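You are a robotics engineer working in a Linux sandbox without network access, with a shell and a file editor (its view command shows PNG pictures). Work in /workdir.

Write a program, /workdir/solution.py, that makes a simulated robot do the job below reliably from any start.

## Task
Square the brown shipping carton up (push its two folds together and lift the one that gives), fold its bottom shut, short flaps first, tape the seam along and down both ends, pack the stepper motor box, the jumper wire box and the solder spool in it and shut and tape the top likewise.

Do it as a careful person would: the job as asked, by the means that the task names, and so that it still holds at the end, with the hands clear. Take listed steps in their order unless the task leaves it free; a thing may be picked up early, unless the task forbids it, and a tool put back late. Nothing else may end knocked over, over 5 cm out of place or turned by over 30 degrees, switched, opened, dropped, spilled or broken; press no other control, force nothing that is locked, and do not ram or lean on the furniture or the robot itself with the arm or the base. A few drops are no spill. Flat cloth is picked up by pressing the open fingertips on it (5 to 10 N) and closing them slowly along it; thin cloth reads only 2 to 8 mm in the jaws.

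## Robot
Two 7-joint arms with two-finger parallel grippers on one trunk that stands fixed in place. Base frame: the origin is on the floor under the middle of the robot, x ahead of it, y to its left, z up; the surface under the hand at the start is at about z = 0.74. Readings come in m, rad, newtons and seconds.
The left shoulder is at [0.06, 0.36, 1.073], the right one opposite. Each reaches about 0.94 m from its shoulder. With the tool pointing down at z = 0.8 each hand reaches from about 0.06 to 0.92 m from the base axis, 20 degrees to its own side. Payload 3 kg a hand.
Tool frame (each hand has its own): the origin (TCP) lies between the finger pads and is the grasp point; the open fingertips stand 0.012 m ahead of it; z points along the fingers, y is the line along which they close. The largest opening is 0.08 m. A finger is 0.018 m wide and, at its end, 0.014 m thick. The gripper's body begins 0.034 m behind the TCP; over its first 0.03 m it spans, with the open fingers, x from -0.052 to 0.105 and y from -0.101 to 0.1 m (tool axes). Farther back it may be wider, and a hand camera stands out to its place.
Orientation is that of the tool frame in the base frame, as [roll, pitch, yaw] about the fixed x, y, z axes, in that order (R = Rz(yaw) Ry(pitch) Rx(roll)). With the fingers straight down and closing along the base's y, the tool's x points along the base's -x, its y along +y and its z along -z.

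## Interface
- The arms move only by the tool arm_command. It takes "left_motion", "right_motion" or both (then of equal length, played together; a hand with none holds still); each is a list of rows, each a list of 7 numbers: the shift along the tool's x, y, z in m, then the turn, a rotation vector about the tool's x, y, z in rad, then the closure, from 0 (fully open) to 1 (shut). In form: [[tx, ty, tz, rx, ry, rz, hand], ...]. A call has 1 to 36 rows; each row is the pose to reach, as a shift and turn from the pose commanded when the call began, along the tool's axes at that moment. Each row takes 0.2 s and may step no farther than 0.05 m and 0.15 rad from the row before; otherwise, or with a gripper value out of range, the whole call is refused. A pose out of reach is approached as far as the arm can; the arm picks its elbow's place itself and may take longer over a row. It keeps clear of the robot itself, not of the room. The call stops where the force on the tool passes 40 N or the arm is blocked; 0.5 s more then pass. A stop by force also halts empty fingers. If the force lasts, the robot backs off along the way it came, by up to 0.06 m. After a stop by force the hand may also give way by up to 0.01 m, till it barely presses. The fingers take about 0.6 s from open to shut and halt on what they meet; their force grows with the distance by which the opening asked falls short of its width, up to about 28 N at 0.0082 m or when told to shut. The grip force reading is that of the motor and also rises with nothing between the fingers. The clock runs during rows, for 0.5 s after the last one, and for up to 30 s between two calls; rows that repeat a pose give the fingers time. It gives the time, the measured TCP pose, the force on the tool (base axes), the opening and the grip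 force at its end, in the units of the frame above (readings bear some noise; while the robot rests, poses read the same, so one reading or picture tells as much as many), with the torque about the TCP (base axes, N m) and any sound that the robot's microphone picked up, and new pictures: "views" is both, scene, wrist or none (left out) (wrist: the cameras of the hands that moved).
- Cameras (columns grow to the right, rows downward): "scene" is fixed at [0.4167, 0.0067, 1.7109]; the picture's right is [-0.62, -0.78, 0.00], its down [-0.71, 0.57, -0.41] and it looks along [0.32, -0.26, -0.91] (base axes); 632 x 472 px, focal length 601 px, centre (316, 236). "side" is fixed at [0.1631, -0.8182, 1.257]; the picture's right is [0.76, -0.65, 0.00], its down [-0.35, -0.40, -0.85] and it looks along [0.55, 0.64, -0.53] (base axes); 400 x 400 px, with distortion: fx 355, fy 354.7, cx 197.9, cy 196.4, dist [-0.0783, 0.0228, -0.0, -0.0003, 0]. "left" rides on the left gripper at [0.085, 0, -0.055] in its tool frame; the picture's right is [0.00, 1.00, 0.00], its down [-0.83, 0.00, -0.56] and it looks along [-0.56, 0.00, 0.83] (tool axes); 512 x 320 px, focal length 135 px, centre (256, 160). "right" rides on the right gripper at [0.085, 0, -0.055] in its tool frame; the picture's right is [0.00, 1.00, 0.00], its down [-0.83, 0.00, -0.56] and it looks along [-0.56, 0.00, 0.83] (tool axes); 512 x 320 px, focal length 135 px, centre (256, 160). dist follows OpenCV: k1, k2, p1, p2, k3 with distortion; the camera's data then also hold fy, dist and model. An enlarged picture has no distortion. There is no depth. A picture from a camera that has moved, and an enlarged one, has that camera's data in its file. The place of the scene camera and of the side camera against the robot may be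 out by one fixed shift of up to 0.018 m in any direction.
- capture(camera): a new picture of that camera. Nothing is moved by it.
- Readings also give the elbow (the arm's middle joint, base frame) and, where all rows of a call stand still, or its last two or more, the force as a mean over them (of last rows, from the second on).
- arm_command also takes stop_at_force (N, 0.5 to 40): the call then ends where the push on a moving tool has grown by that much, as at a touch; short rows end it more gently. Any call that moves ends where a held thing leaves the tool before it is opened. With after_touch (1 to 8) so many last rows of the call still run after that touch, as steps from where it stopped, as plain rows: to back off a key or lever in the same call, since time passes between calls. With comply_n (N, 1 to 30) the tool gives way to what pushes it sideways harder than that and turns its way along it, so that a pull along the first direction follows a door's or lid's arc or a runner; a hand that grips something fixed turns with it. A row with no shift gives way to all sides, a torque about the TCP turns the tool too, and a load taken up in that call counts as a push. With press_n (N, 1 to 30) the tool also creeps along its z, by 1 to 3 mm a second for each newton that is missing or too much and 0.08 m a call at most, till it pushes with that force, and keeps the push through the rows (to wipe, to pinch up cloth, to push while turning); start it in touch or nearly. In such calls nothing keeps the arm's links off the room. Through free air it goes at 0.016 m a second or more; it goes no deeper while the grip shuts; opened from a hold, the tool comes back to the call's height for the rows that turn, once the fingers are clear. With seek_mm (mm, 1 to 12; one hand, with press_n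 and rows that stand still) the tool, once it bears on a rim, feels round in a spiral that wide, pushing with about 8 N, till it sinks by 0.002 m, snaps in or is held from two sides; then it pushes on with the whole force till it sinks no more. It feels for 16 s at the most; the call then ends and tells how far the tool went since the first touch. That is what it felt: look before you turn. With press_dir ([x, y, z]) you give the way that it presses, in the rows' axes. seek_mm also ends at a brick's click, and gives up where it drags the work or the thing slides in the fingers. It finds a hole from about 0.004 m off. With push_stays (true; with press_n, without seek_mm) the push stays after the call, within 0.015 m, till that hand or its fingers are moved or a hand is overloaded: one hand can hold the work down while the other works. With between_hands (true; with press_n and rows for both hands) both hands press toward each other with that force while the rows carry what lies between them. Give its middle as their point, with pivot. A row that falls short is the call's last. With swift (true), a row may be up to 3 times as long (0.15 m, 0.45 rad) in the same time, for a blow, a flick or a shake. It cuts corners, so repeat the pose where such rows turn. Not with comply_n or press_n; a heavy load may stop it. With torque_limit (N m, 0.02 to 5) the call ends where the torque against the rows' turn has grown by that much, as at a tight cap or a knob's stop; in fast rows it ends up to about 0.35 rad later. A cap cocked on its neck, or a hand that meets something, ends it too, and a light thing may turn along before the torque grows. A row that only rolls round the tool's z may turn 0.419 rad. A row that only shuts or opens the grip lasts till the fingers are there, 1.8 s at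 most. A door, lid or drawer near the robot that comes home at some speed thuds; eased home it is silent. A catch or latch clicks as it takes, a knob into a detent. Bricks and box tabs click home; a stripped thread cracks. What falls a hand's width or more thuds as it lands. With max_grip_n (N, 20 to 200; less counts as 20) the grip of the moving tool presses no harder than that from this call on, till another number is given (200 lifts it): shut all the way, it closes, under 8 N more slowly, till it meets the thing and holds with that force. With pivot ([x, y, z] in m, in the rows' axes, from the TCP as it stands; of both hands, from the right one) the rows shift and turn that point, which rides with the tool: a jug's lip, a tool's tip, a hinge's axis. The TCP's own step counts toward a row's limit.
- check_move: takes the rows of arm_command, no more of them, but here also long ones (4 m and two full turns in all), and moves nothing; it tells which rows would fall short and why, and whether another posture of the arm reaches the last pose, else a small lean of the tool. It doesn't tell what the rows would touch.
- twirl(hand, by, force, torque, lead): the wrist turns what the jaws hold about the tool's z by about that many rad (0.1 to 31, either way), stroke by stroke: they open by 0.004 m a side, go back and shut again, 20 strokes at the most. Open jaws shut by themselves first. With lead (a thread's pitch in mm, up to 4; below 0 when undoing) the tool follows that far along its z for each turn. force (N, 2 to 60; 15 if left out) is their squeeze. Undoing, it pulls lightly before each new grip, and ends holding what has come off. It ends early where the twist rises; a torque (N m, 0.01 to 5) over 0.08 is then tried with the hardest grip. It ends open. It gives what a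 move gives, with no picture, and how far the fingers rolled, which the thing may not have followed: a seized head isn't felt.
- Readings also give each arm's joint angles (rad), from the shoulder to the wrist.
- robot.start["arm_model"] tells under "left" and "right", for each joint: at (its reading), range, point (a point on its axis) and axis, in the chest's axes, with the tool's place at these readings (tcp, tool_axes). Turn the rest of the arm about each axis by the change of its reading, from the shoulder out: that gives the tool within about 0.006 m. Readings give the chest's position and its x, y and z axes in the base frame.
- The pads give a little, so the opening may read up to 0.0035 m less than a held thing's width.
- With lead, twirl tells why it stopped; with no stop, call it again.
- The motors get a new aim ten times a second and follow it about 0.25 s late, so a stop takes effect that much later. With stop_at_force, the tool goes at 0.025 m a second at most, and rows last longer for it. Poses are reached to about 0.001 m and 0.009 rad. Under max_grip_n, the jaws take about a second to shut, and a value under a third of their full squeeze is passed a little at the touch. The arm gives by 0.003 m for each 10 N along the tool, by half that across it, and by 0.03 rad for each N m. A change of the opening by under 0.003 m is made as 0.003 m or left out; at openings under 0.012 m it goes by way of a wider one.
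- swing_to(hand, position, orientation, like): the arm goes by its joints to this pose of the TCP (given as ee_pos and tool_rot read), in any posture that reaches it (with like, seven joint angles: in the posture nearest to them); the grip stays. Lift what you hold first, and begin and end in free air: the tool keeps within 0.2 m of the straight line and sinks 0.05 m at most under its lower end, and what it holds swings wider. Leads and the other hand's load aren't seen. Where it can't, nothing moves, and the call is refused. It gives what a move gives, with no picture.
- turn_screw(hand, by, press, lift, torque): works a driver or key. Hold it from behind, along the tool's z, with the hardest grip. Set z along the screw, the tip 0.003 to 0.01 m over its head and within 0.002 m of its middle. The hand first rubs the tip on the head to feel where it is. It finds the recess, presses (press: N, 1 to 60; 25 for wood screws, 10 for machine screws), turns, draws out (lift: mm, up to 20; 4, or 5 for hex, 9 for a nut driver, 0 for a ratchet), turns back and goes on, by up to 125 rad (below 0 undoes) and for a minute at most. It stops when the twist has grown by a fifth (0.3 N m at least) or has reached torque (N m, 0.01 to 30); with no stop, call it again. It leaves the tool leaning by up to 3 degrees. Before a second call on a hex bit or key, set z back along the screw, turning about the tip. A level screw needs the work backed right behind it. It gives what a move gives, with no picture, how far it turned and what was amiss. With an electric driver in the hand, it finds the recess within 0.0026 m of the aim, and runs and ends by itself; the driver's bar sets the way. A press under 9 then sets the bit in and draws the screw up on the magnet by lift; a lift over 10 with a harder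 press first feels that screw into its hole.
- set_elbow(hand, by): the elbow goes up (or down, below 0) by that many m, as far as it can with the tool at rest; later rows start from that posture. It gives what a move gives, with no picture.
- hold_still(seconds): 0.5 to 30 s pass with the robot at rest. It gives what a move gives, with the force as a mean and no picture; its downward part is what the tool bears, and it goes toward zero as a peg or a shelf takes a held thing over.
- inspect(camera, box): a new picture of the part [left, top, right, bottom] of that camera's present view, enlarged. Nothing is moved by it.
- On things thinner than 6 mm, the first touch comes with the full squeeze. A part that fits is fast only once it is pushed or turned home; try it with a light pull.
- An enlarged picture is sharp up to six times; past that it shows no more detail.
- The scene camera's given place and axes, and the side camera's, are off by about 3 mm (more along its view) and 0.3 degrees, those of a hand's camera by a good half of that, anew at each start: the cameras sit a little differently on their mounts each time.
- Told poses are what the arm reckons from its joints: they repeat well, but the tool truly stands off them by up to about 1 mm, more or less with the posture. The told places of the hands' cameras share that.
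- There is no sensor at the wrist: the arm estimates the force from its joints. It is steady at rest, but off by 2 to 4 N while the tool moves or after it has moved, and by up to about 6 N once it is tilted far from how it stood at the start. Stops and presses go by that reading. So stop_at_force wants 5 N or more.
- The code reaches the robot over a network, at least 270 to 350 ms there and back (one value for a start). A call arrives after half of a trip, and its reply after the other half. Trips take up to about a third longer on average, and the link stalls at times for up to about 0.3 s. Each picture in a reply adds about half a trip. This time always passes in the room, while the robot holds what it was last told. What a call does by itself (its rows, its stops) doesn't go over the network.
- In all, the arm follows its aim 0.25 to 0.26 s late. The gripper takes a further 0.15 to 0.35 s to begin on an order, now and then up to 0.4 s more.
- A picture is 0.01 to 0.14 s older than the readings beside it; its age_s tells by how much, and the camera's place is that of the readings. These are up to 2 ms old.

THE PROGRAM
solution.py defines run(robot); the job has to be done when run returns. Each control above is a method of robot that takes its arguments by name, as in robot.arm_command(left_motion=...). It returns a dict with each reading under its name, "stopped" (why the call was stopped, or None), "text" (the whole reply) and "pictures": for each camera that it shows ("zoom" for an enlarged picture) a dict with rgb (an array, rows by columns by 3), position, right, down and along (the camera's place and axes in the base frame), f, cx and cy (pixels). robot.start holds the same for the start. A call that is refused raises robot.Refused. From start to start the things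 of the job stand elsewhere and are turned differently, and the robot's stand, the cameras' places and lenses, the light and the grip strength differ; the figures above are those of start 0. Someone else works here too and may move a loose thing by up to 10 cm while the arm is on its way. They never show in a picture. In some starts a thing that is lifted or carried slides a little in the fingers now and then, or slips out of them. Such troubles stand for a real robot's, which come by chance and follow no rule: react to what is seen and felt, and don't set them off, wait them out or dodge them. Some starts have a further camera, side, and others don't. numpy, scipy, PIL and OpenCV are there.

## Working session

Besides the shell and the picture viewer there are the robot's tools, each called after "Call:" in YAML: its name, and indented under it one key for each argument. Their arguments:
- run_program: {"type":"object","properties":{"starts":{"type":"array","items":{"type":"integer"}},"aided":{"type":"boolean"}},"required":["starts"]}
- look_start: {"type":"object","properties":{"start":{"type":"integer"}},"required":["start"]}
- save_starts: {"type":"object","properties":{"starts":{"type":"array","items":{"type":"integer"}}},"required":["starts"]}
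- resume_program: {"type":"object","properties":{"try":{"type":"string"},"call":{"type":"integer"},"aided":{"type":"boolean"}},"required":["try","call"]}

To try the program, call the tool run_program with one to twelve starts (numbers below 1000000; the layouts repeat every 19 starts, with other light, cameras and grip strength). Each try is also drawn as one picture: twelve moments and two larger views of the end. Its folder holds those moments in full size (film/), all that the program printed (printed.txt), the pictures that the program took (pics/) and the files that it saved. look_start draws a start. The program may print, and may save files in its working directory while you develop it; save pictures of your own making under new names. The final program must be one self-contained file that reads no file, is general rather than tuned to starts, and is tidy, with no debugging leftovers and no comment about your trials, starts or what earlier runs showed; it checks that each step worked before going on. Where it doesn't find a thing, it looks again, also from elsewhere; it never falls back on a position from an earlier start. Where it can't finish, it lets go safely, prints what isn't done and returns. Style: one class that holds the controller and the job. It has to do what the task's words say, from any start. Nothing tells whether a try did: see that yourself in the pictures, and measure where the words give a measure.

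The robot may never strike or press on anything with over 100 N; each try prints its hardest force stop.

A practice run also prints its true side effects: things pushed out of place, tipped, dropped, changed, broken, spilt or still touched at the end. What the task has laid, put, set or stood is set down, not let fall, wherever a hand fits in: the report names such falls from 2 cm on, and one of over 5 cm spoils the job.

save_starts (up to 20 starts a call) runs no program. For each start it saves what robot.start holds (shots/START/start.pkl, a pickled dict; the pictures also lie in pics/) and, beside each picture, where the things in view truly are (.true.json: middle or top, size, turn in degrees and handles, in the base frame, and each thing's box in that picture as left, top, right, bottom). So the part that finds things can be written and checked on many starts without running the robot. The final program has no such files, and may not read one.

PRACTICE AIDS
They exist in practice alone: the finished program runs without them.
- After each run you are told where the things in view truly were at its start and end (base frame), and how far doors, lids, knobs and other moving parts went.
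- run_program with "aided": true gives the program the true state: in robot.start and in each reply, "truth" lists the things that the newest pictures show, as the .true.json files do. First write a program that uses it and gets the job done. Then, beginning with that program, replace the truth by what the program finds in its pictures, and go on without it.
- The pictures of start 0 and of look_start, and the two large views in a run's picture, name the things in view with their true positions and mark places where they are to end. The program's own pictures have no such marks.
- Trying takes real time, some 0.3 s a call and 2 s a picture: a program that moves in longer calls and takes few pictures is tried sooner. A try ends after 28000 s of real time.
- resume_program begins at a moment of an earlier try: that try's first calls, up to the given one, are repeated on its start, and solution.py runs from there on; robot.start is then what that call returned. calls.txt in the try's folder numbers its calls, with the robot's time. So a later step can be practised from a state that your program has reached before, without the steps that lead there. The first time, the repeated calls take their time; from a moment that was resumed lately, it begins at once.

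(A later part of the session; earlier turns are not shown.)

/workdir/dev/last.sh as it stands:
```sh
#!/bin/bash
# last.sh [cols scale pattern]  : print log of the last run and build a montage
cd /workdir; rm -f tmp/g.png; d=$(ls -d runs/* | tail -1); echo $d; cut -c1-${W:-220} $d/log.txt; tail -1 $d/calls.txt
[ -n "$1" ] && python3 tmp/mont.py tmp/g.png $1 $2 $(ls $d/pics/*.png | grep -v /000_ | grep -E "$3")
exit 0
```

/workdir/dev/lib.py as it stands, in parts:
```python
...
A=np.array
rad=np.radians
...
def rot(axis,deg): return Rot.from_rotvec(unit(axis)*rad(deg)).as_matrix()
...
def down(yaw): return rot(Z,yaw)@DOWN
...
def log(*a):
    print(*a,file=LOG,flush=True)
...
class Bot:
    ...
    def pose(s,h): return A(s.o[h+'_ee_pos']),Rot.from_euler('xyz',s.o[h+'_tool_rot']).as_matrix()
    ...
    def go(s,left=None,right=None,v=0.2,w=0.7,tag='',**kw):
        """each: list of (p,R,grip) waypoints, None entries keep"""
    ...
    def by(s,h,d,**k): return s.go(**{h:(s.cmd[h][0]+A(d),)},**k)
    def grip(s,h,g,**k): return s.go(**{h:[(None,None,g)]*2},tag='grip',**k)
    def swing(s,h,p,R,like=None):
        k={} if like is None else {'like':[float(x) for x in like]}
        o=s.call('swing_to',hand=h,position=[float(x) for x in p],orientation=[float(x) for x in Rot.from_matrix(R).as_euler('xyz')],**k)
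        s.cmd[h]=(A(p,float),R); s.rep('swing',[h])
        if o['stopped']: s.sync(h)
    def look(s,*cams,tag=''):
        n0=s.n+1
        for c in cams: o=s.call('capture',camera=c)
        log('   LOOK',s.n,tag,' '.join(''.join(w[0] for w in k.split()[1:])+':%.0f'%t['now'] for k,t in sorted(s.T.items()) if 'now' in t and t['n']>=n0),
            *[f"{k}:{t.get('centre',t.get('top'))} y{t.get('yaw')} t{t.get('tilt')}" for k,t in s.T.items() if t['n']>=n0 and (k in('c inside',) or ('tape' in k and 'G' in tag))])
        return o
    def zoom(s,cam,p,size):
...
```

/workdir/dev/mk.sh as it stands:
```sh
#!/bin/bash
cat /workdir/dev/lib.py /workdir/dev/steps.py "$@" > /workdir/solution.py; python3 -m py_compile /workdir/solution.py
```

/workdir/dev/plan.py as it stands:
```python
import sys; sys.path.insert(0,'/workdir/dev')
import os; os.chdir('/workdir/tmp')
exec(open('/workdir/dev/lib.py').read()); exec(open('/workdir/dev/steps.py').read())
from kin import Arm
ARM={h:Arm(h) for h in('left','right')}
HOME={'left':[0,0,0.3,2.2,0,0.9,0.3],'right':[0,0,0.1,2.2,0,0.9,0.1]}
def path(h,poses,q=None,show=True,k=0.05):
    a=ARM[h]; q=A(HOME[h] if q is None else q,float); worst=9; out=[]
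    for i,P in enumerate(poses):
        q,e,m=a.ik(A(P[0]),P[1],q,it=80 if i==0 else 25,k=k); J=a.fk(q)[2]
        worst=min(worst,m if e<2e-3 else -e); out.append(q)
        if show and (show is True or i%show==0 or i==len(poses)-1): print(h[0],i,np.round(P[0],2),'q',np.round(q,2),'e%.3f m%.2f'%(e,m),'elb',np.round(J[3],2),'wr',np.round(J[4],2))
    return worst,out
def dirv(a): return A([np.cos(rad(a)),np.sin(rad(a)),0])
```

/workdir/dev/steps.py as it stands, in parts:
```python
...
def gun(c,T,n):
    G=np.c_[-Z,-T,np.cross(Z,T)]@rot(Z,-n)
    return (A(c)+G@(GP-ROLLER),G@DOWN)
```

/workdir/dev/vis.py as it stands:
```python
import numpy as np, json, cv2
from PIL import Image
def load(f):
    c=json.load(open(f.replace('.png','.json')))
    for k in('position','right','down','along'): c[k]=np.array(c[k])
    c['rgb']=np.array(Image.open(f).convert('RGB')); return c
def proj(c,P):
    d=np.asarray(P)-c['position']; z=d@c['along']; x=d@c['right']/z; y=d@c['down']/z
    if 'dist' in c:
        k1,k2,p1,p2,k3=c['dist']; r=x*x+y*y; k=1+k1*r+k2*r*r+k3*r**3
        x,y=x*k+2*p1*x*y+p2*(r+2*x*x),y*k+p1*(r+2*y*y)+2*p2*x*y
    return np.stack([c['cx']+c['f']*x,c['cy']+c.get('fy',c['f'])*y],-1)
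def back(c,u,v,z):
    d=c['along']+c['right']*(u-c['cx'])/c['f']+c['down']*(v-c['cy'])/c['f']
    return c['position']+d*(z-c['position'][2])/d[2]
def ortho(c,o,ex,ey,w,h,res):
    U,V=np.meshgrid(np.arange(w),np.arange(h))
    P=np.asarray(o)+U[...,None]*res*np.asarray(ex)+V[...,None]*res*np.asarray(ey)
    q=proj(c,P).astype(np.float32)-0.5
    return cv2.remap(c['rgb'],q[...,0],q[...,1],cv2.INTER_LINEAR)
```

```bash
cd /workdir; ls runs; cat > tmp/p1.py <<'E'
exec(open('/workdir/dev/plan.py').read())
c=A([.637,-.0655,.9185]); T=-X; w=c+X*0.125
def lin(a,b,n):
    rv=Rot.from_matrix(a[1].T@b[1]).as_rotvec()
    return [(a[0]+(b[0]-a[0])*i/n,a[1]@Rot.from_rotvec(rv*i/n).as_matrix()) for i in range(1,n+1)]
p0=(A([.65,-.595,1.02]),down(5))
p1=gun(A([.6,-.3,.97]),T,0); p2=gun(w+A([.02,0,.03]),T,0); p3=gun(w+A([.0,0,-.055]),T,0)
print(p1[0],p2[0],p3[0]); print(p1[1])
P=lin(p0,p1,12)+lin(p1,p2,6)+lin(p2,p3,2)
P+=[gun(w+A([0,0,0.012]),T,n) for n in(0,-15,-30,-45)]+[gun(c+A([x,0,0.012]),T,-45) for x in(.05,0,-.05,-.11)]+[gun(c+A([-.125,0,z]),T,-55) for z in(0,-.05)]
path('right',P,[-0.2,0.1,0,2.1,0,0.9,0])
E
python3 tmp/p1.py
```

```text
002_start0
003_start2
004_start2
005_start2
006_start2
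007_start2
008_start2
009_start2
010_start2
011_start2
012_start2
013_start2
014_start2
015_start2
016_start2
017_start2
018_start2
019_start2
020_start2
021_start2
022_start2
023_start2
[ 0.641 -0.3    1.152] [ 0.823  -0.0655  1.1305] [ 0.803  -0.0655  1.0455]
[[0. 1. 0.]
 [0. 0. 1.]
 [1. 0. 0.]]
r 0 [ 0.65 -0.57  1.03] q [-0.31  0.34 -0.06  1.68  0.09  1.25 -0.38] e0.000 m1.35 elb [ 0.23 -0.42  1.34] wr [ 0.59 -0.56  1.25]
r 1 [ 0.65 -0.55  1.04] q [-0.3   0.39 -0.05  1.57  0.16  1.43 -0.27] e0.000 m1.34 elb [ 0.25 -0.42  1.33] wr [ 0.61 -0.56  1.26]
r 2 [ 0.65 -0.52  1.05] q [-0.31  0.44 -0.05  1.47  0.24  1.6  -0.15] e0.000 m1.29 elb [ 0.26 -0.43  1.32] wr [ 0.62 -0.56  1.27]
r 3 [ 0.65 -0.5   1.06] q [-0.32  0.49 -0.04  1.39  0.34  1.74 -0.03] e0.000 m1.24 elb [ 0.27 -0.43  1.31] wr [ 0.64 -0.57  1.28]
r 4 [ 0.65 -0.47  1.08] q [-0.33  0.52 -0.03  1.34  0.45  1.85  0.11] e0.000 m1.21 elb [ 0.28 -0.44  1.31] wr [ 0.64 -0.57  1.28]
r 5 [ 0.65 -0.45  1.09] q [-0.34  0.54 -0.02  1.32  0.57  1.93  0.25] e0.000 m1.19 elb [ 0.28 -0.44  1.3 ] wr [ 0.65 -0.57  1.27]
r 6 [ 0.64 -0.42  1.1 ] q [-0.35  0.53 -0.01  1.36  0.7   1.96  0.4 ] e0.000 m1.16 elb [ 0.28 -0.44  1.3 ] wr [ 0.64 -0.58  1.26]
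r 7 [ 0.64 -0.4   1.11] q [-0.36  0.51  0.    1.43  0.83  1.97  0.53] e0.000 m1.16 elb [ 0.27 -0.44  1.31] wr [ 0.64 -0.57  1.25]
r 8 [ 0.64 -0.37  1.12] q [-0.36  0.47  0.01  1.52  0.97  1.95  0.65] e0.000 m1.18 elb [ 0.26 -0.43  1.32] wr [ 0.62 -0.56  1.24]
r 9 [ 0.64 -0.35  1.13] q [-0.35  0.41  0.02  1.64  1.11  1.91  0.76] e0.000 m1.22 elb [ 0.25 -0.43  1.33] wr [ 0.61 -0.55  1.22]
r 10 [ 0.64 -0.32  1.14] q [-0.35  0.35  0.04  1.76  1.25  1.85  0.86] e0.000 m1.22 elb [ 0.24 -0.42  1.34] wr [ 0.59 -0.53  1.21]
r 11 [ 0.64 -0.3   1.15] q [-0.34  0.28  0.07  1.89  1.4   1.79  0.95] e0.000 m1.13 elb [ 0.22 -0.41  1.35] wr [ 0.57 -0.51  1.2 ]
r 12 [ 0.67 -0.26  1.15] q [-0.29  0.35  0.11  1.82  1.43  1.71  0.98] e0.000 m1.10 elb [ 0.24 -0.4   1.34] wr [ 0.6  -0.47  1.2 ]
r 13 [ 0.7  -0.22  1.14] q [-0.25  0.42  0.15  1.72  1.46  1.63  1.  ] e0.000 m1.07 elb [ 0.26 -0.4   1.33] wr [ 0.63 -0.43  1.19]
r 14 [ 0.73 -0.18  1.14] q [-0.2   0.51  0.2   1.6   1.47  1.55  1.04] e0.000 m1.04 elb [ 0.28 -0.39  1.31] wr [ 0.66 -0.39  1.19]
r 15 [ 0.76 -0.14  1.14] q [-0.16  0.61  0.24  1.46  1.47  1.47  1.08] e0.000 m0.99 elb [ 0.31 -0.38  1.29] wr [ 0.68 -0.35  1.18]
r 16 [ 0.79 -0.1   1.13] q [-0.1   0.74  0.27  1.28  1.45  1.4   1.14] e0.000 m0.93 elb [ 0.33 -0.37  1.25] wr [ 0.71 -0.31  1.17]
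r 17 [ 0.82 -0.07  1.13] q [-0.02  0.9   0.28  1.03  1.41  1.35  1.23] e0.000 m0.83 elb [ 0.36 -0.34  1.21] wr [ 0.74 -0.27  1.16]
r 18 [ 0.81 -0.07  1.09] q [-0.04  0.9   0.3   1.13  1.42  1.34  1.14] e0.000 m0.83 elb [ 0.36 -0.35  1.21] wr [ 0.73 -0.27  1.12]
r 19 [ 0.8  -0.07  1.05] q [-0.06  0.92  0.32  1.2   1.42  1.33  1.06] e0.000 m0.81 elb [ 0.36 -0.35  1.2 ] wr [ 0.73 -0.27  1.09]
r 20 [ 0.8  -0.07  1.11] q [-0.07  0.83  0.34  1.19  1.41  1.32  1.15] e0.000 m0.90 elb [ 0.35 -0.35  1.23] wr [ 0.72 -0.27  1.15]
r 21 [ 0.75 -0.07  1.12] q [-0.14  0.66  0.39  1.47  1.45  1.3   0.78] e0.000 m1.07 elb [ 0.31 -0.37  1.28] wr [ 0.68 -0.27  1.16]
r 22 [ 0.71 -0.07  1.11] q [-0.21  0.53  0.45  1.7   1.5   1.3   0.43] e0.000 m1.20 elb [ 0.29 -0.37  1.31] wr [ 0.63 -0.27  1.16]
r 23 [ 0.66 -0.07  1.09] q [-0.26  0.44  0.49  1.88  1.54  1.3   0.07] e0.000 m1.15 elb [ 0.26 -0.37  1.33] wr [ 0.6  -0.27  1.15]
r 24 [ 0.59 -0.07  1.09] q [-0.32  0.24  0.54  2.15  1.63  1.34 -0.02] e0.000 m0.88 elb [ 0.21 -0.37  1.36] wr [ 0.53 -0.27  1.15]
r 25 [ 0.54 -0.07  1.09] q [-0.35  0.1   0.57  2.32  1.7   1.39 -0.06] e0.000 m0.72 elb [ 0.17 -0.35  1.38] wr [ 0.48 -0.27  1.15]
r 26 [ 0.49 -0.07  1.09] q [-0.35 -0.06  0.58  2.48  1.76  1.45 -0.08] e0.000 m0.56 elb [ 0.12 -0.34  1.39] wr [ 0.43 -0.27  1.16]
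r 27 [ 0.43 -0.07  1.09] q [-0.3  -0.25  0.56  2.66  1.84  1.52 -0.09] e0.000 m0.37 elb [ 0.06 -0.32  1.4 ] wr [ 0.37 -0.27  1.16]
r 28 [ 0.39 -0.07  1.06] q [-0.25 -0.28  0.55  2.78  1.88  1.53 -0.35] e0.000 m0.25 elb [ 0.05 -0.31  1.4 ] wr [ 0.34 -0.27  1.13]
r 29 [ 0.39 -0.07  1.01] q [-0.27 -0.09  0.56  2.76  1.85  1.49 -0.51] e0.000 m0.27 elb [ 0.11 -0.33  1.39] wr [ 0.35 -0.27  1.09]
```

```bash
cd /workdir; ls tmp | head -80; ls runs/003_start2/pics | head -30; ls runs/002_start0/pics | head -40; cat shots/2/pics/000_scene.true.json | python3 -c "
import json,sys
for t in json.load(sys.stdin): print(t)" | cut -c1-330
```

```text
a.py
g0.png
g1.png
g2.png
g3.png
log.txt
mont.py
p1.py
tab.py
time_s
thingsls: cannot access 'runs/003_start2/pics': No such file or directory
ls: cannot access 'runs/002_start0/pics': No such file or directory
```

View /workdir/shots/2/pics/000_scene.png

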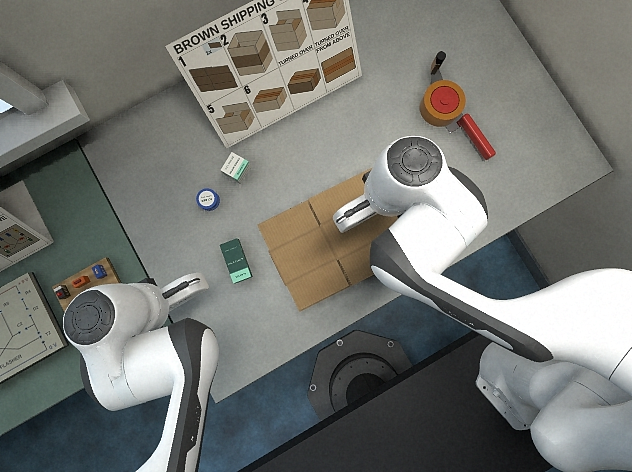

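```bash
cd /workdir; python3 -c "
import json
d=json.load(open('shots/2/pics/000_scene.true.json'))
for t in d['things']: print(str(t)[:400])"; cat > dev/e9.py <<'E'
def run(robot):
    b=Bot(robot)
    c=A([.637,-.0655,.9185])
    b.swing('right',A([.6,-.5,1.0]),down(5),[-0.2,0.1,0,2.1,0,0.9,0])
    b.go(right=(None,None,0.3))
    G=rot(Z,5); o=A([.601,-.5992,.769])-G@A([-.126,-.022,0]); p=o+G@GP
    b.go(right=(p+Z*0.05,)); b.go(right=(p,),v=0.05); b.grip('right',1,max_grip_n=200)
    b.by('right',Z*0.25)
    T=-X; w=c+X*0.125
    b.go(right=gun(A([.6,-.3,.97]),T,0),tag='+')
    b.go(right=[gun(w+A([.02,0,.03]),T,0),gun(w+A([.02,0,-.055]),T,0)],tag='+')
    b.look('side'); b.zoom('side',w,0.25)
    b.go(right=gun(w+A([-.01,0,-.055]),T,0),v=0.01,stop_at_force=5,tag='wall'); log('roller',b.pose('right')[0]-gun(0*Z,T,0)[0]-w)
    b.zoom('side',w,0.2); b.look('side')
E
dev/mk.sh dev/e9.py
```

```text
{'name': 'brown shipping carton', 'centre': [0.562, -0.084, 0.742], 'size': [0.22, 0.101, 0.004], 'yaw': -93.0, 'tilt': 0, 'foot_top_z': [0.74, 0.743]}
{'name': 'stepper motor box', 'centre': [0.848, -0.01, 0.764], 'size': [0.056, 0.05, 0.048], 'yaw': 120.0, 'tilt': 0, 'foot_top_z': [0.74, 0.788], 'box': [221, 152, 251, 184]}
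{'name': 'brown shipping carton inside', 'top': [0.518, -0.081, 0.818], 'size': [0.208, 0.138], 'yaw': -93.0}
{'name': 'jumper wire box', 'centre': [0.636, 0.107, 0.755], 'size': [0.048, 0.105, 0.03], 'yaw': 81.0, 'tilt': 0, 'foot_top_z': [0.74, 0.77], 'box': [220, 238, 253, 283]}
{'name': 'solder spool', 'centre': [0.813, 0.095, 0.755], 'size': [0.054, 0.054, 0.03], 'yaw': 72.0, 'tilt': 0, 'foot_top_z': [0.74, 0.77], 'box': [196, 188, 220, 211]}
{'name': 'brown shipping carton back wall', 'centre': [0.553, -0.233, 0.751], 'moves': 'turns', 'axis': [-1.0, 0.06, 0.0], 'pivot': [0.547, -0.343, 0.749], 'now': 178.0, 'shut_open': [90.0, 0.0], 'box': [320, 212, 405, 260]}
{'name': 'brown shipping carton right wall', 'centre': [0.551, -0.269, 0.744], 'moves': 'turns', 'axis': [-1.0, 0.06, 0.0], 'pivot': [0.556, -0.193, 0.743], 'now': 2.0, 'shut_open': [90.0, 0.0]}
{'name': 'brown shipping carton back top flap', 'centre': [0.642, -0.238, 0.751], 'handles': [[0.672, -0.24, 0.751]], 'moves': 'turns', 'axis': [0.06, 1.0, 0.0], 'pivot': [0.604, -0.236, 0.751], 'now': 0.0, 'shut_open': [90.0, 0.0], 'box': [308, 167, 373, 224]}
{'name': 'brown shipping carton back bottom flap', 'centre': [0.465, -0.228, 0.751], 'handles': [[0.433, -0.262, 0.751]], 'moves': 'turns', 'axis': [-0.06, -1.0, 0.0], 'pivot': [0.503, -0.23, 0.751], 'now': 0.0, 'shut_open': [90.0, 0.0], 'box': [339, 243, 374, 286]}
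{'name': 'brown shipping carton right bottom flap', 'centre': [0.467, -0.264, 0.744], 'handles': [[0.438, -0.238, 0.744]], 'moves': 'turns', 'axis': [0.06, 1.0, -0.03], 'pivot': [0.505, -0.266, 0.744], 'now': -0.0, 'shut_open': [90.0, 0.0]}
{'name': 'purple resistor block', 'centre': [0.712, 0.418, 0.765], 'size': [0.018, 0.032, 0.041], 'yaw': -90.0, 'tilt': 0, 'foot_top_z': [0.745, 0.786]}
{'name': 'brown shipping carton front top flap', 'centre': [0.651, -0.089, 0.742], 'handles': [[0.68, -0.09, 0.742]], 'moves': 'turns', 'axis': [-0.06, -1.0, 0.0], 'pivot': [0.613, -0.087, 0.742], 'now': 0.0, 'shut_open': [90.0, 0.0], 'box': [257, 200, 320, 226]}
{'name': 'brown shipping carton left wall', 'centre': [0.564, -0.049, 0.748], 'moves': 'turns', 'axis': [-1.0, 0.06, 0.0], 'pivot': [0.56, -0.124, 0.749], 'now': 2.0, 'shut_open': [90.0, 0.0], 'box': [269, 226, 337, 285]}
{'name': 'brown shipping carton front bottom flap', 'centre': [0.473, -0.079, 0.742], 'handles': [[0.446, -0.041, 0.742]], 'moves': 'turns', 'axis': [0.06, 1.0, 0.0], 'pivot': [0.512, -0.081, 0.742], 'now': 0.0, 'shut_open': [90.0, 0.0], 'box': [299, 260, 352, 312]}
{'name': 'brown shipping carton left top flap', 'centre': [0.649, -0.053, 0.748], 'handles': [[0.679, -0.055, 0.748]], 'moves': 'turns', 'axis': [0.06, 1.0, -0.03], 'pivot': [0.611, -0.051, 0.748], 'now': 0.0, 'shut_open': [90.0, 0.0], 'box': [258, 201, 319, 251]}
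{'name': 'blue resistor block', 'centre': [0.782, 0.418, 0.765], 'size': [0.018, 0.032, 0.041], 'yaw': -90.0, 'tilt': 0, 'foot_top_z': [0.745, 0.786], 'box': [92, 264, 108, 279]}
```

Call:
resume_program:
  try: "022_start2"
  call: 113
  aided: true

```text
start 2: the program ran to its end; ended at 259 s after 14 calls; force stops 0; side effects: spares carton back bottom is still touched; spares carton front bottom is still touched; spares gun is still touched; picture: runs/024_start2/film.png
truly, at the start (base frame, m): brown shipping carton middle [0.562, -0.084, 0.742], turned -93.0 degrees; stepper motor box middle [0.848, -0.01, 0.764], turned 120.0 degrees; brown shipping carton inside top [0.518, -0.081, 0.818], turned -93.0 degrees; jumper wire box middle [0.636, 0.107, 0.755], turned 81.0 degrees; solder spool middle [0.813, 0.095, 0.755], turned 72.0 degrees; brown shipping carton back wall middle [0.553, -0.233, 0.751], turned to 178.0 degrees (shut 90.0, open 0.0); brown shipping carton right wall middle [0.551, -0.269, 0.744], turned to 2.0 degrees (shut 90.0, open 0.0); brown shipping carton back top flap middle [0.642, -0.238, 0.751], turned to 0.0 degrees (shut 90.0, open 0.0); brown shipping carton back bottom flap middle [0.465, -0.228, 0.751], turned to 0.0 degrees (shut 90.0, open 0.0); brown shipping carton right bottom flap middle [0.467, -0.264, 0.744], turned to -0.0 degrees (shut 90.0, open 0.0); purple resistor block middle [0.712, 0.418, 0.765], turned -90.0 degrees; brown shipping carton front top flap middle [0.651, -0.089, 0.742], turned to 0.0 degrees (shut 90.0, open 0.0); brown shipping carton left wall middle [0.564, -0.049, 0.748], turned to 2.0 degrees (shut 90.0, open 0.0); brown shipping carton front bottom flap middle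 [0.473, -0.079, 0.742], turned to 0.0 degrees (shut 90.0, open 0.0); brown shipping carton left top flap middle [0.649, -0.053, 0.748], turned to 0.0 degrees (shut 90.0, open 0.0); blue resistor block middle [0.782, 0.418, 0.765], turned -90.0 degrees
truly, at the end (base frame, m): brown shipping carton middle [0.634, -0.142, 0.866], turned 0.0 degrees; stepper motor box middle [0.848, -0.01, 0.764], turned 120.0 degrees; brown shipping carton inside top [0.634, -0.065, 0.911], turned 0.0 degrees; jumper wire box middle [0.8, 0.22, 0.755], turned 81.0 degrees; solder spool middle [0.813, 0.095, 0.755], turned 72.0 degrees; brown shipping carton left bottom flap middle [0.563, -0.067, 0.913], turned to 90.9 degrees (shut 90.0, open 0.0); red tape gun middle [0.813, -0.052, 1.006], turned 86.0 degrees; brown shipping carton left wall middle [0.525, -0.065, 0.866], turned to 87.4 degrees (shut 90.0, open 0.0); brown shipping carton front bottom flap middle [0.634, -0.104, 0.917], turned to 90.3 degrees (shut 90.0, open 0.0); brown shipping carton back bottom flap middle [0.64, -0.027, 0.917], turned to 90.3 degrees (shut 90.0, open 0.0); brown shipping carton back wall middle [0.64, 0.012, 0.866], turned to 92.6 degrees (shut 90.0, open 0.0); brown shipping carton left top flap middle [0.525, -0.065, 0.781], turned to 0.0 degrees (shut 90.0, open 0.0); brown shipping carton right bottom flap middle [0.711, -0.064, 0.913], turned to 90.1 degrees (shut 90.0, open 0.0); brown shipping carton right wall middle [0.749, -0.065, 0.866], turned to 87.4 degrees (shut 90.0, open 0.0); brown shipping carton front top flap middle [0.634, -0.141, 0.778], turned to 1.2 degrees (shut 90.0, open 0.0); brown shipping carton right top flap middle [0.748, -0.066, 0.782], turned to 1.2 degrees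 (shut 90.0, open 0.0)
truly, parts that move: brown shipping carton back wall turns from 90 (shut) to 0 (open) degrees: 178 at the start, 92.6 to 178 on the way, 92.6 at the end; brown shipping carton right wall turns from 90 (shut) to 0 (open) degrees: 2 at the start, 2 to 87.4 on the way, 87.4 at the end; brown shipping carton back top flap turns from 90 (shut) to 0 (open) degrees: 0 at the start, 0 to 0 on the way, 0 at the end; brown shipping carton back bottom flap turns from 90 (shut) to 0 (open) degrees: 0 at the start, 0 to 90.3 on the way, 90.3 at the end; brown shipping carton right bottom flap turns from 90 (shut) to 0 (open) degrees: -0 at the start, -0 to 90.1 on the way, 90.1 at the end; brown shipping carton front top flap turns from 90 (shut) to 0 (open) degrees: 0 at the start, 0 to 1.6 on the way, 1.2 at the end; brown shipping carton left wall turns from 90 (shut) to 0 (open) degrees: 2 at the start, 2 to 87.4 on the way, 87.4 at the end; brown shipping carton front bottom flap turns from 90 (shut) to 0 (open) degrees: 0 at the start, 0 to 90.3 on the way, 90.3 at the end
```

```bash
cd /workdir; dev/last.sh 2 1 side; ls runs/024_start2/pics runs/024_start2; cat tmp/mont.py
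```

```text
runs/024_start2
#1 t235 swing r p[ 0.6    -0.5001  1.0001] e[ 0.  -0.1  0.1] er0.2 F[2.3, -0.3, 0.3] gap0.0563 g0.0 M[-0.01, 0.02, -0.02] q[-0.54  0.12  0.3   2.12 -0.04  0.91 -0.31]
#5 t242 grip r p[ 0.6512 -0.5947  0.7694] e[-0.6  0.1  0.4] er0.2 F[1.1, -0.1, 2.8] gap0.0221 g25.5
#7 t249 + r p[ 0.6417 -0.3005  1.152 ] e[ 0.7 -0.5  0. ] er0.3 F[0.3, 0.3, -3.9] gap0.0221 g25.3 M[0.1, -0.19, 0.11] q[-0.58  0.3   0.33  1.9   1.35  1.73  0.96]
#8 t252 + r p[ 0.8235 -0.0652  1.0449] e[ 0.5  0.3 -0.6] er0.0 F[-1.2, -1.4, -5.3] gap0.0221 g24.7 M[0.24, -0.11, 0.04] q[-0.09  1.02  0.41  1.04  1.32  1.3   1.12]
   LOOK 9  bbf:90 bw:93 fbf:90 ftf:1 lbf:91 ltf:0 lw:87 rbf:90 c inside:[0.634, -0.065, 0.911] y0.0 tNone
#12 t258 wall r p[ 0.7954 -0.0665  1.046 ] e[ 2.4 -1.   0.5] er1.1 F[4.0, 0.9, -4.1] gap0.0221 g24.8
roller [-0.0076 -0.001  -0.0545]
   LOOK 14  bbf:90 bw:93 fbf:90 ftf:1 lbf:91 ltf:0 lw:87 rbf:90 c inside:[0.634, -0.065, 0.911] y0.0 tNone
127 258.4 s capture
runs/024_start2:
calls.txt
film
film.png
log.txt
pics
printed.txt
solution.py

runs/024_start2/pics:
150_scene.json
150_scene.png
160_side.json
160_side.png
161_side.json
161_side.png
162_zoom.json
162_zoom.png
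164_zoom.json
164_zoom.png
166_side.json
166_side.png
import sys
from PIL import Image
# usage: mont.py out cols scale files...
out,cols,sc=sys.argv[1],int(sys.argv[2]),float(sys.argv[3])
ims=[Image.open(f).convert('RGB') for f in sys.argv[4:]]
ims=[i.resize((int(i.width*sc),int(i.height*sc)),Image.LANCZOS) for i in ims]
w=max(i.width for i in ims);h=max(i.height for i in ims)
W=Image.new('RGB',(w*cols,h*((len(ims)+cols-1)//cols)))
for k,i in enumerate(ims): W.paste(i,((k%cols)*w,(k//cols)*h))
W.save(out)
```

```bash
cd /workdir; python3 tmp/mont.py tmp/g.png 2 0.8 runs/024_start2/pics/16{2,4}_zoom.png runs/024_start2/pics/166_side.png; python3 -c "
from PIL import Image; print(Image.open('tmp/g.png').size)"
```

```text
(640, 640)
```

View /workdir/tmp/g.png

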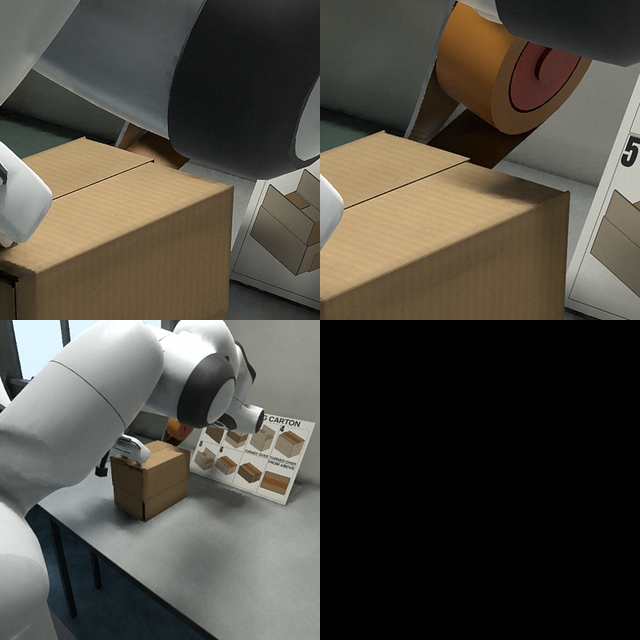

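```bash
cd /workdir; cat > dev/e10.py <<'E'
def run(robot):
    b=Bot(robot)
    c=A([.634,-.0655,.9185]); T=-X
    e=A([.7505,-.0655,.9185])
    r=0.012-0.007
    b.go(right=gun(e+X*r-Z*0.055,T,0),v=0.02,tag='a')
    b.go(right=gun(e+X*r-Z*0.03,T,0),v=0.03,tag='b')
    b.go(right=gun(e+X*r-Z*0.0,T,0),v=0.03,tag='c')
    b.zoom('side',e,0.2)
    b.go(right=[gun(e+(X*np.cos(rad(a))+Z*np.sin(rad(a)))*(r+0.004*a/90),T,-a/2) for a in range(10,91,10)],v=0.03,w=0.4,tag='d')
    b.zoom('side',e,0.2)
    b.go(right=gun(e-X*0.05+Z*0.009,T,-45),v=0.03,tag='e')
    b.zoom('side',e,0.25)
    b.go(right=gun(e-X*0.1+Z*0.009,T,-45),v=0.03,tag='f')
    b.zoom('side',c,0.3); b.look('side','scene','left',tag='G')
    log([ (k,t) for k,t in b.T.items() if 'tape' in k])
E
dev/mk.sh dev/e10.py
```

```text
(no output)
```

Call:
resume_program:
  try: "024_start2"
  call: 127
  aided: true

```text
start 2: the program ran to its end; ended at 278 s after 13 calls; force stops 0; side effects: spares carton back bottom is still touched; spares carton front bottom is still touched; spares gun is still touched; picture: runs/025_start2/film.png
truly, at the start (base frame, m): brown shipping carton middle [0.562, -0.084, 0.742], turned -93.0 degrees; stepper motor box middle [0.848, -0.01, 0.764], turned 120.0 degrees; brown shipping carton inside top [0.518, -0.081, 0.818], turned -93.0 degrees; jumper wire box middle [0.636, 0.107, 0.755], turned 81.0 degrees; solder spool middle [0.813, 0.095, 0.755], turned 72.0 degrees; brown shipping carton back wall middle [0.553, -0.233, 0.751], turned to 178.0 degrees (shut 90.0, open 0.0); brown shipping carton right wall middle [0.551, -0.269, 0.744], turned to 2.0 degrees (shut 90.0, open 0.0); brown shipping carton back top flap middle [0.642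, -0.238, 0.751], turned to 0.0 degrees (shut 90.0, open 0.0); brown shipping carton back bottom flap middle [0.465, -0.228, 0.751], turned to 0.0 degrees (shut 90.0, open 0.0); brown shipping carton right bottom flap middle [0.467, -0.264, 0.744], turned to -0.0 degrees (shut 90.0, open 0.0); purple resistor block middle [0.712, 0.418, 0.765], turned -90.0 degrees; brown shipping carton front top flap middle [0.651, -0.089, 0.742], turned to 0.0 degrees (shut 90.0, open 0.0); brown shipping carton left wall middle [0.564, -0.049, 0.748], turned to 2.0 degrees (shut 90.0, open 0.0); brown shipping carton front bottom flap middle [0.473, -0.079, 0.742], turned to 0.0 degrees (shut 90.0, open 0.0); brown shipping carton left top flap middle [0.649, -0.053, 0.748], turned to 0.0 degrees (shut 90.0, open 0.0); blue resistor block middle [0.782, 0.418, 0.765], turned -90.0 degrees
truly, at the end (base frame, m): brown shipping carton middle [0.63, -0.144, 0.869], turned 0.0 degrees; stepper motor box middle [0.848, -0.01, 0.764], turned 120.0 degrees; brown shipping carton inside top [0.629, -0.068, 0.914], turned 0.0 degrees; jumper wire box middle [0.8, 0.22, 0.755], turned 81.0 degrees; solder spool middle [0.813, 0.095, 0.755], turned 72.0 degrees; brown shipping carton left bottom flap middle [0.559, -0.069, 0.913], turned to 90.9 degrees (shut 90.0, open 0.0); red tape gun middle [0.599, -0.067, 1.075], turned 1.0 degrees; brown shipping carton left wall middle [0.522, -0.067, 0.866], turned to 87.4 degrees (shut 90.0, open 0.0); brown shipping carton front bottom flap middle [0.629, -0.106, 0.919], turned to 90.3 degrees (shut 90.0, open 0.0); brown shipping carton back bottom flap middle [0.636, -0.029, 0.92], turned to 90.3 degrees (shut 90.0, open 0.0); brown shipping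 carton back wall middle [0.637, 0.009, 0.869], turned to 92.6 degrees (shut 90.0, open 0.0); brown shipping carton left top flap middle [0.524, -0.067, 0.781], turned to 0.0 degrees (shut 90.0, open 0.0); brown shipping carton right bottom flap middle [0.706, -0.066, 0.918], turned to 90.1 degrees (shut 90.0, open 0.0); brown shipping carton front top flap middle [0.632, -0.142, 0.78], turned to 3.1 degrees (shut 90.0, open 0.0); brown shipping carton back top flap middle [0.64, 0.01, 0.78], turned to -1.1 degrees (shut 90.0, open 0.0)
truly, parts that move: brown shipping carton back wall turns from 90 (shut) to 0 (open) degrees: 178 at the start, 92.6 to 178 on the way, 92.6 at the end; brown shipping carton right wall turns from 90 (shut) to 0 (open) degrees: 2 at the start, 2 to 2 on the way, 2 at the end; brown shipping carton back top flap turns from 90 (shut) to 0 (open) degrees: 0 at the start, -1.1 to 0 on the way, -1.1 at the end; brown shipping carton back bottom flap turns from 90 (shut) to 0 (open) degrees: 0 at the start, 0 to 90.3 on the way, 90.3 at the end; brown shipping carton right bottom flap turns from 90 (shut) to 0 (open) degrees: -0 at the start, -0 to 90.1 on the way, 90.1 at the end; brown shipping carton front top flap turns from 90 (shut) to 0 (open) degrees: 0 at the start, 0 to 3.1 on the way, 3.1 at the end; brown shipping carton left wall turns from 90 (shut) to 0 (open) degrees: 2 at the start, 2 to 87.4 on the way, 87.4 at the end; brown shipping carton front bottom flap turns from 90 (shut) to 0 (open) degrees: 0 at the start, 0 to 90.3 on the way, 90.3 at the end
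```

```bash
cd /workdir; W=600 dev/last.sh 3 0.9 'zoom|left'
```

```text
runs/025_start2
#1 t259 a r p[ 0.7969 -0.0658  1.0455] e[ 0.4 -0.3  0. ] er0.3 F[4.2, -1.9, -4.3] gap0.0221 g24.7
#2 t261 b r p[ 0.7972 -0.0662  1.0707] e[ 0.7 -0.7  0.2] er0.4 F[3.6, 0.1, -4.5] gap0.0221 g25.4
#3 t263 c r p[ 0.7973 -0.0663  1.1008] e[ 0.8 -0.8  0.3] er0.7 F[1.9, -0.6, -5.3] gap0.0221 g24.6
#5 t270 d r p[ 0.6507 -0.0663  1.0868] e[-0.1 -0.8  1.6] er0.9 F[-1.0, -0.7, -4.9] gap0.0221 g25.1
#7 t273 e r p[ 0.6012 -0.0659  1.0874] e[ 0.4 -0.4  2.2] er1.0 F[2.1, 0.5, -4.9] gap0.0221 g24.3
#9 t276 f r p[ 0.5565 -0.0688  1.0921] e[ 5.7 -3.3  6.9] er1.7 F[22.6, -1.6, 1.6] gap0.0221 g24.8
   LOOK 13 G bbf:90 btf:-1 bw:93 fbf:90 ftf:3 lbf:91 ltf:0 lw:87 rbf:90 c inside:[0.629, -0.068, 0.914] y0.0 tNone red tape gun:[0.599, -0.067, 1.075] y1.0 t90
[('red tape gun', {'name': 'red tape gun', 'centre': [0.599, -0.067, 1.075], 'size': [0.307, 0.125, 0.058], 'yaw': 1.0, 'tilt': 90, 'foot_top_z': [0.924, 1.227], 'handles': [[0.519, -0.069, 1.128]], 'n': 13})]
140 277.9 s capture
```

View /workdir/tmp/g.png

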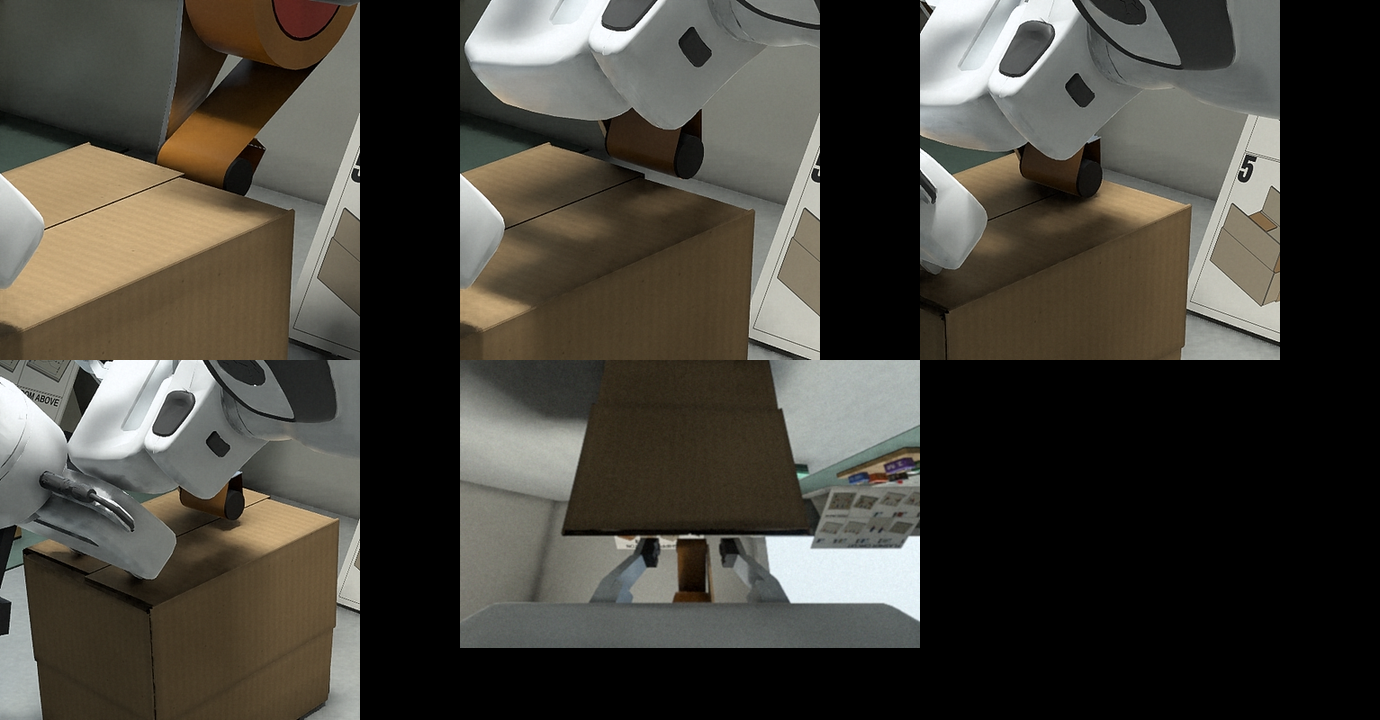

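```bash
cd /workdir; cat > tmp/p2.py <<'E'
import sys,glob; sys.path.insert(0,'/workdir/dev')
from vis import *
fs=sorted(glob.glob('/workdir/runs/025_start2/pics/*zoom.png'))
def ony(c,u,v,y):
    d=c['along']+c['right']*(u-c['cx'])/c['f']+c['down']*(v-c['cy'])/c['f']
    return c['position']+d*(y-c['position'][1])/d[1]
cap=[(238,177),(689-460,157),(1092-920,178)]
cor=[(293,211),(753-460,211),(1191-920,205)]
seam=[(183,175),(643-460,176),None]
for f,a,b,s in zip(fs,cap,cor,seam):
    c=load(f); print(c['rgb'].shape)
    K=ony(c,b[0]/.9,b[1]/.9,-0.0655-0.078)
    print('corner',K,'seam',s and ony(c,s[0]/.9,s[1]/.9,-0.0655),'cap',ony(c,a[0]/.9,a[1]/.9,-0.0655-0.026))
E
python3 tmp/p2.py; ls runs/025_start2/pics
```

```text
(400, 400, 3)
corner [ 0.74883247 -0.1435      0.92263106] seam [ 0.74984652 -0.0655      0.92365683] cap [ 0.76686202 -0.0915      0.92431307]
(400, 400, 3)
corner [ 0.74883247 -0.1435      0.92263106] seam [ 0.74986786 -0.0655      0.92305427] cap [ 0.75801143 -0.0915      0.93842031]
(400, 400, 3)
corner [ 0.7497736 -0.1435     0.9227753] seam None cap [ 0.70977068 -0.0915      0.93949124]
166_side.json
166_side.png
171_zoom.json
171_zoom.png
173_zoom.json
173_zoom.png
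176_zoom.json
176_zoom.png
178_zoom.json
178_zoom.png
179_side.json
179_side.png
180_scene.json
180_scene.png
181_left.json
181_left.png
```

```bash
cd /workdir; cat > dev/e11.py <<'E'
def run(robot):
    b=Bot(robot)
    b.swing('right',A([.62,-.6,0.93]),down(5),[-0.2,0.1,0,2.1,0,0.9,0])
    G=rot(Z,5); o=A([.601,-.5992,.769])-G@A([-.126,-.022,0])
    b.go(right=(o+G@A([.07,-.03,0.12]),down(5)@rot(Y,-0)))
    b.look('right',tag='G'); b.zoom('right',o+G@A([.07,-.03,0]),0.2)
    b.go(right=(o+G@A([-.05,.3,0.25]),down(5)))
    b.look('scene',tag='G'); b.zoom('scene',o+G@A([.05,-.03,0]),0.2); b.zoom('scene',o+G@A([-.1,-.03,0]),0.2); b.zoom('side',o+G@A([.03,-.03,0]),0.25)
    log(b.T['red tape gun'])
E
dev/mk.sh dev/e11.py
```

```text
(no output)
```

Call:
run_program:
  starts: [2]
  aided: true

```text
start 2: the program ran to its end; ended at 11 s after 10 calls; force stops 0; side effects: none; picture: runs/026_start2/film.png
truly, at the start (base frame, m): brown shipping carton middle [0.562, -0.084, 0.742], turned -93.0 degrees; stepper motor box middle [0.848, -0.01, 0.764], turned 120.0 degrees; brown shipping carton inside top [0.518, -0.081, 0.818], turned -93.0 degrees; jumper wire box middle [0.636, 0.107, 0.755], turned 81.0 degrees; solder spool middle [0.813, 0.095, 0.755], turned 72.0 degrees; brown shipping carton back wall middle [0.553, -0.233, 0.751], turned to 178.0 degrees (shut 90.0, open 0.0); brown shipping carton right wall middle [0.551, -0.269, 0.744], turned to 2.0 degrees (shut 90.0, open 0.0); brown shipping carton back top flap middle [0.642, -0.238, 0.751], turned to 0.0 degrees (shut 90.0, open 0.0); brown shipping carton back bottom flap middle [0.465, -0.228, 0.751], turned to 0.0 degrees (shut 90.0, open 0.0); brown shipping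 carton right bottom flap middle [0.467, -0.264, 0.744], turned to -0.0 degrees (shut 90.0, open 0.0); purple resistor block middle [0.712, 0.418, 0.765], turned -90.0 degrees; brown shipping carton front top flap middle [0.651, -0.089, 0.742], turned to 0.0 degrees (shut 90.0, open 0.0); brown shipping carton left wall middle [0.564, -0.049, 0.748], turned to 2.0 degrees (shut 90.0, open 0.0); brown shipping carton front bottom flap middle [0.473, -0.079, 0.742], turned to 0.0 degrees (shut 90.0, open 0.0); brown shipping carton left top flap middle [0.649, -0.053, 0.748], turned to 0.0 degrees (shut 90.0, open 0.0); blue resistor block middle [0.782, 0.418, 0.765], turned -90.0 degrees
truly, at the end (base frame, m): brown shipping carton middle [0.562, -0.084, 0.742], turned -93.0 degrees; stepper motor box middle [0.848, -0.01, 0.764], turned 120.0 degrees; brown shipping carton inside top [0.518, -0.081, 0.818], turned -93.0 degrees; jumper wire box middle [0.636, 0.107, 0.755], turned 81.0 degrees; solder spool middle [0.813, 0.095, 0.755], turned 72.0 degrees; brown shipping carton back top flap middle [0.642, -0.238, 0.751], turned to 0.0 degrees (shut 90.0, open 0.0); brown shipping carton back wall middle [0.553, -0.233, 0.751], turned to 178.0 degrees (shut 90.0, open 0.0); brown shipping carton right wall middle [0.551, -0.269, 0.744], turned to 2.0 degrees (shut 90.0, open 0.0); purple resistor block middle [0.712, 0.418, 0.765], turned -90.0 degrees; brown shipping carton back bottom flap middle [0.465, -0.228, 0.751], turned to 0.0 degrees (shut 90.0, open 0.0); brown shipping carton right bottom flap middle [0.467, -0.264, 0.744], turned to -0.0 degrees (shut 90.0, open 0.0); brown shipping carton front top flap middle [0.651, -0.089, 0.742], turned to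 0.0 degrees (shut 90.0, open 0.0); blue resistor block middle [0.782, 0.418, 0.765], turned -90.0 degrees; transistor block middle [0.712, 0.47, 0.766], turned -90.0 degrees; brown shipping carton left top flap middle [0.649, -0.053, 0.748], turned to 0.0 degrees (shut 90.0, open 0.0); block holder middle [0.747, 0.47, 0.748], turned -90.0 degrees
truly, parts that move: brown shipping carton back wall turns from 90 (shut) to 0 (open) degrees: 178 at the start, 178 to 178 on the way, 178 at the end; brown shipping carton right wall turns from 90 (shut) to 0 (open) degrees: 2 at the start, 2 to 2 on the way, 2 at the end; brown shipping carton back top flap turns from 90 (shut) to 0 (open) degrees: 0 at the start, 0 to 0 on the way, 0 at the end; brown shipping carton back bottom flap turns from 90 (shut) to 0 (open) degrees: 0 at the start, 0 to 0 on the way, 0 at the end; brown shipping carton right bottom flap turns from 90 (shut) to 0 (open) degrees: -0 at the start, -0 to -0 on the way, -0 at the end; brown shipping carton front top flap turns from 90 (shut) to 0 (open) degrees: 0 at the start, 0 to 0 on the way, 0 at the end; brown shipping carton left wall turns from 90 (shut) to 0 (open) degrees: 2 at the start, 2 to 2 on the way, 2 at the end; brown shipping carton front bottom flap turns from 90 (shut) to 0 (open) degrees: 0 at the start, 0 to 0 on the way, 0 at the end
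```

```bash
cd /workdir; W=600 dev/last.sh 2 1 'zoom'
```

```text
runs/026_start2
#1 t2 swing r p[ 0.62   -0.6009  0.9297] e[ 0.  -0.9 -0.3] er0.3 F[1.6, 0.7, -0.1] gap0.08 g0.0 M[0.03, -0.09, -0.15] q[-0.56  0.36  0.16  1.97 -0.08  0.82 -0.44]
   LOOK 3 G ftf:0 lbf:0 ltf:0 lw:2 rtf:-0 c inside:[0.518, -0.081, 0.818] y-93.0 tNone red tape gun:[0.693, -0.579, 0.769] y2.0 t0
   LOOK 7 G bbf:0 btf:0 bw:178 ftf:0 ltf:0 rbf:-0 rtf:-0 rw:2 c inside:[0.518, -0.081, 0.818] y-93.0 tNone
{'name': 'red tape gun', 'centre': [0.693, -0.579, 0.769], 'size': [0.307, 0.125, 0.058], 'yaw': 2.0, 'tilt': 0, 'foot_top_z': [0.74, 0.798], 'handles': [[0.6, -0.601, 0.769]], 'n': 5}
10 10.3 s inspect
```

View /workdir/tmp/g.png

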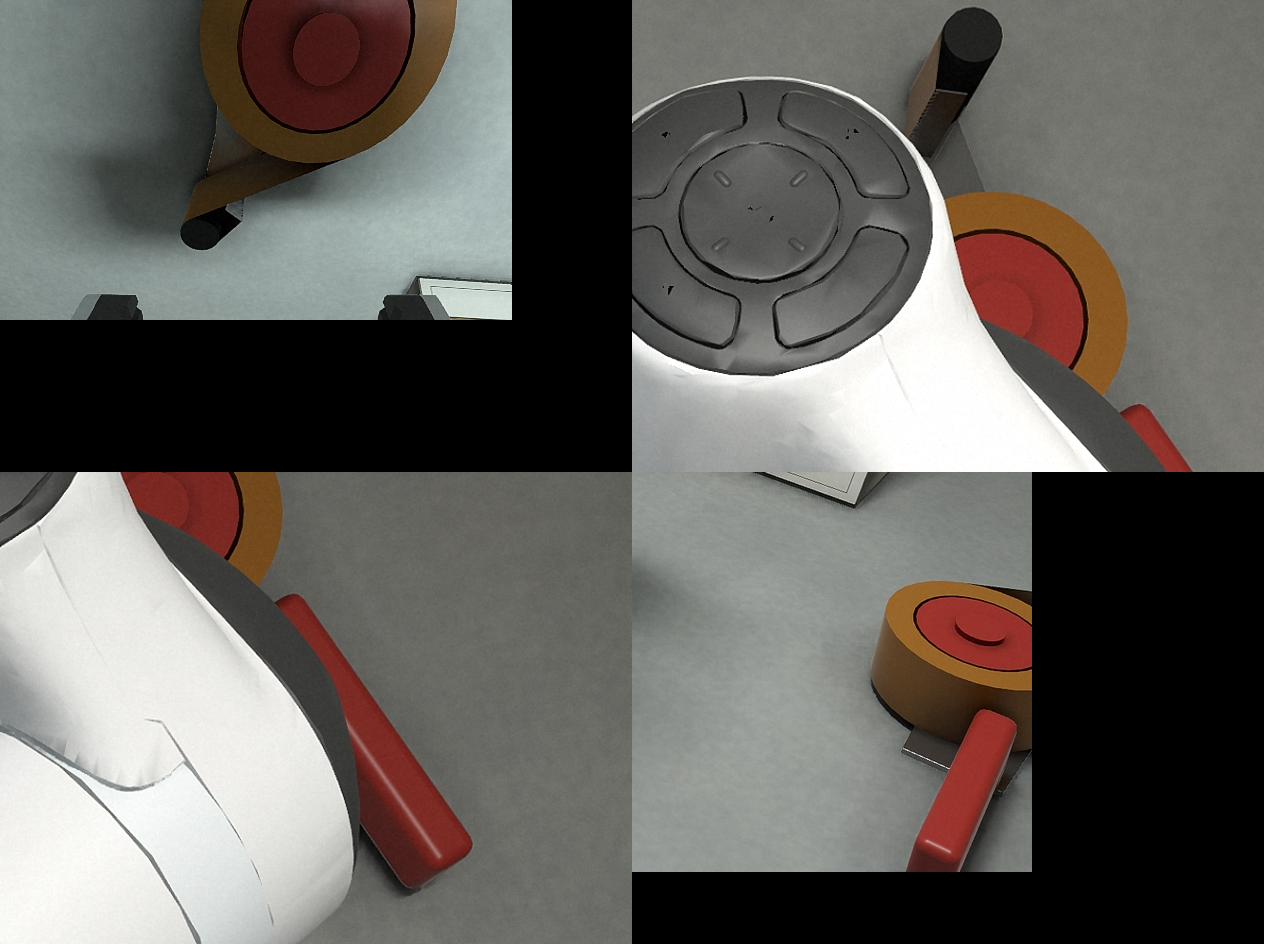

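```bash
cd /workdir; sed -i 's/^ROLLER=.*/ROLLER=A([.233,-.029,0]); GP=A([.051,0,0])/' dev/steps.py
cat > dev/e10.py <<'E'
def run(robot):
    b=Bot(robot)
    c=A([.634,-.0655,.9185]); T=-X
    e=A([.7505,-.0655,.9185])
    b.go(right=gun(e+X*0.02-Z*0.055,T,0),v=0.02,tag='a0')
    for r in(.012,.008,.004,0.0): b.go(right=gun(e+X*r-Z*0.055,T,0),v=0.02,tag='a')
    b.go(right=gun(e+X*r-Z*0.03,T,0),v=0.03,tag='b')
    b.go(right=gun(e+X*r-Z*0.005,T,0),v=0.03,tag='c')
    b.zoom('side',e,0.2)
    b.go(right=[gun(e+(X*np.cos(rad(a))*0.003+Z*np.sin(rad(a))*0.007),T,-a/3) for a in range(10,91,10)],v=0.03,w=0.4,tag='d')
    b.zoom('side',e,0.2)
    b.go(right=gun(e-X*0.03+Z*0.007,T,-30),v=0.03,tag='e')
    b.zoom('side',e,0.2)
    b.go(right=gun(e-X*0.06+Z*0.007,T,-30),v=0.03,tag='f')
    b.zoom('side',e,0.2); b.look('side','scene',tag='G')
    log([ (k,t) for k,t in b.T.items() if 'tape' in k])
E
dev/mk.sh dev/e10.py
```

```text
(no output)
```

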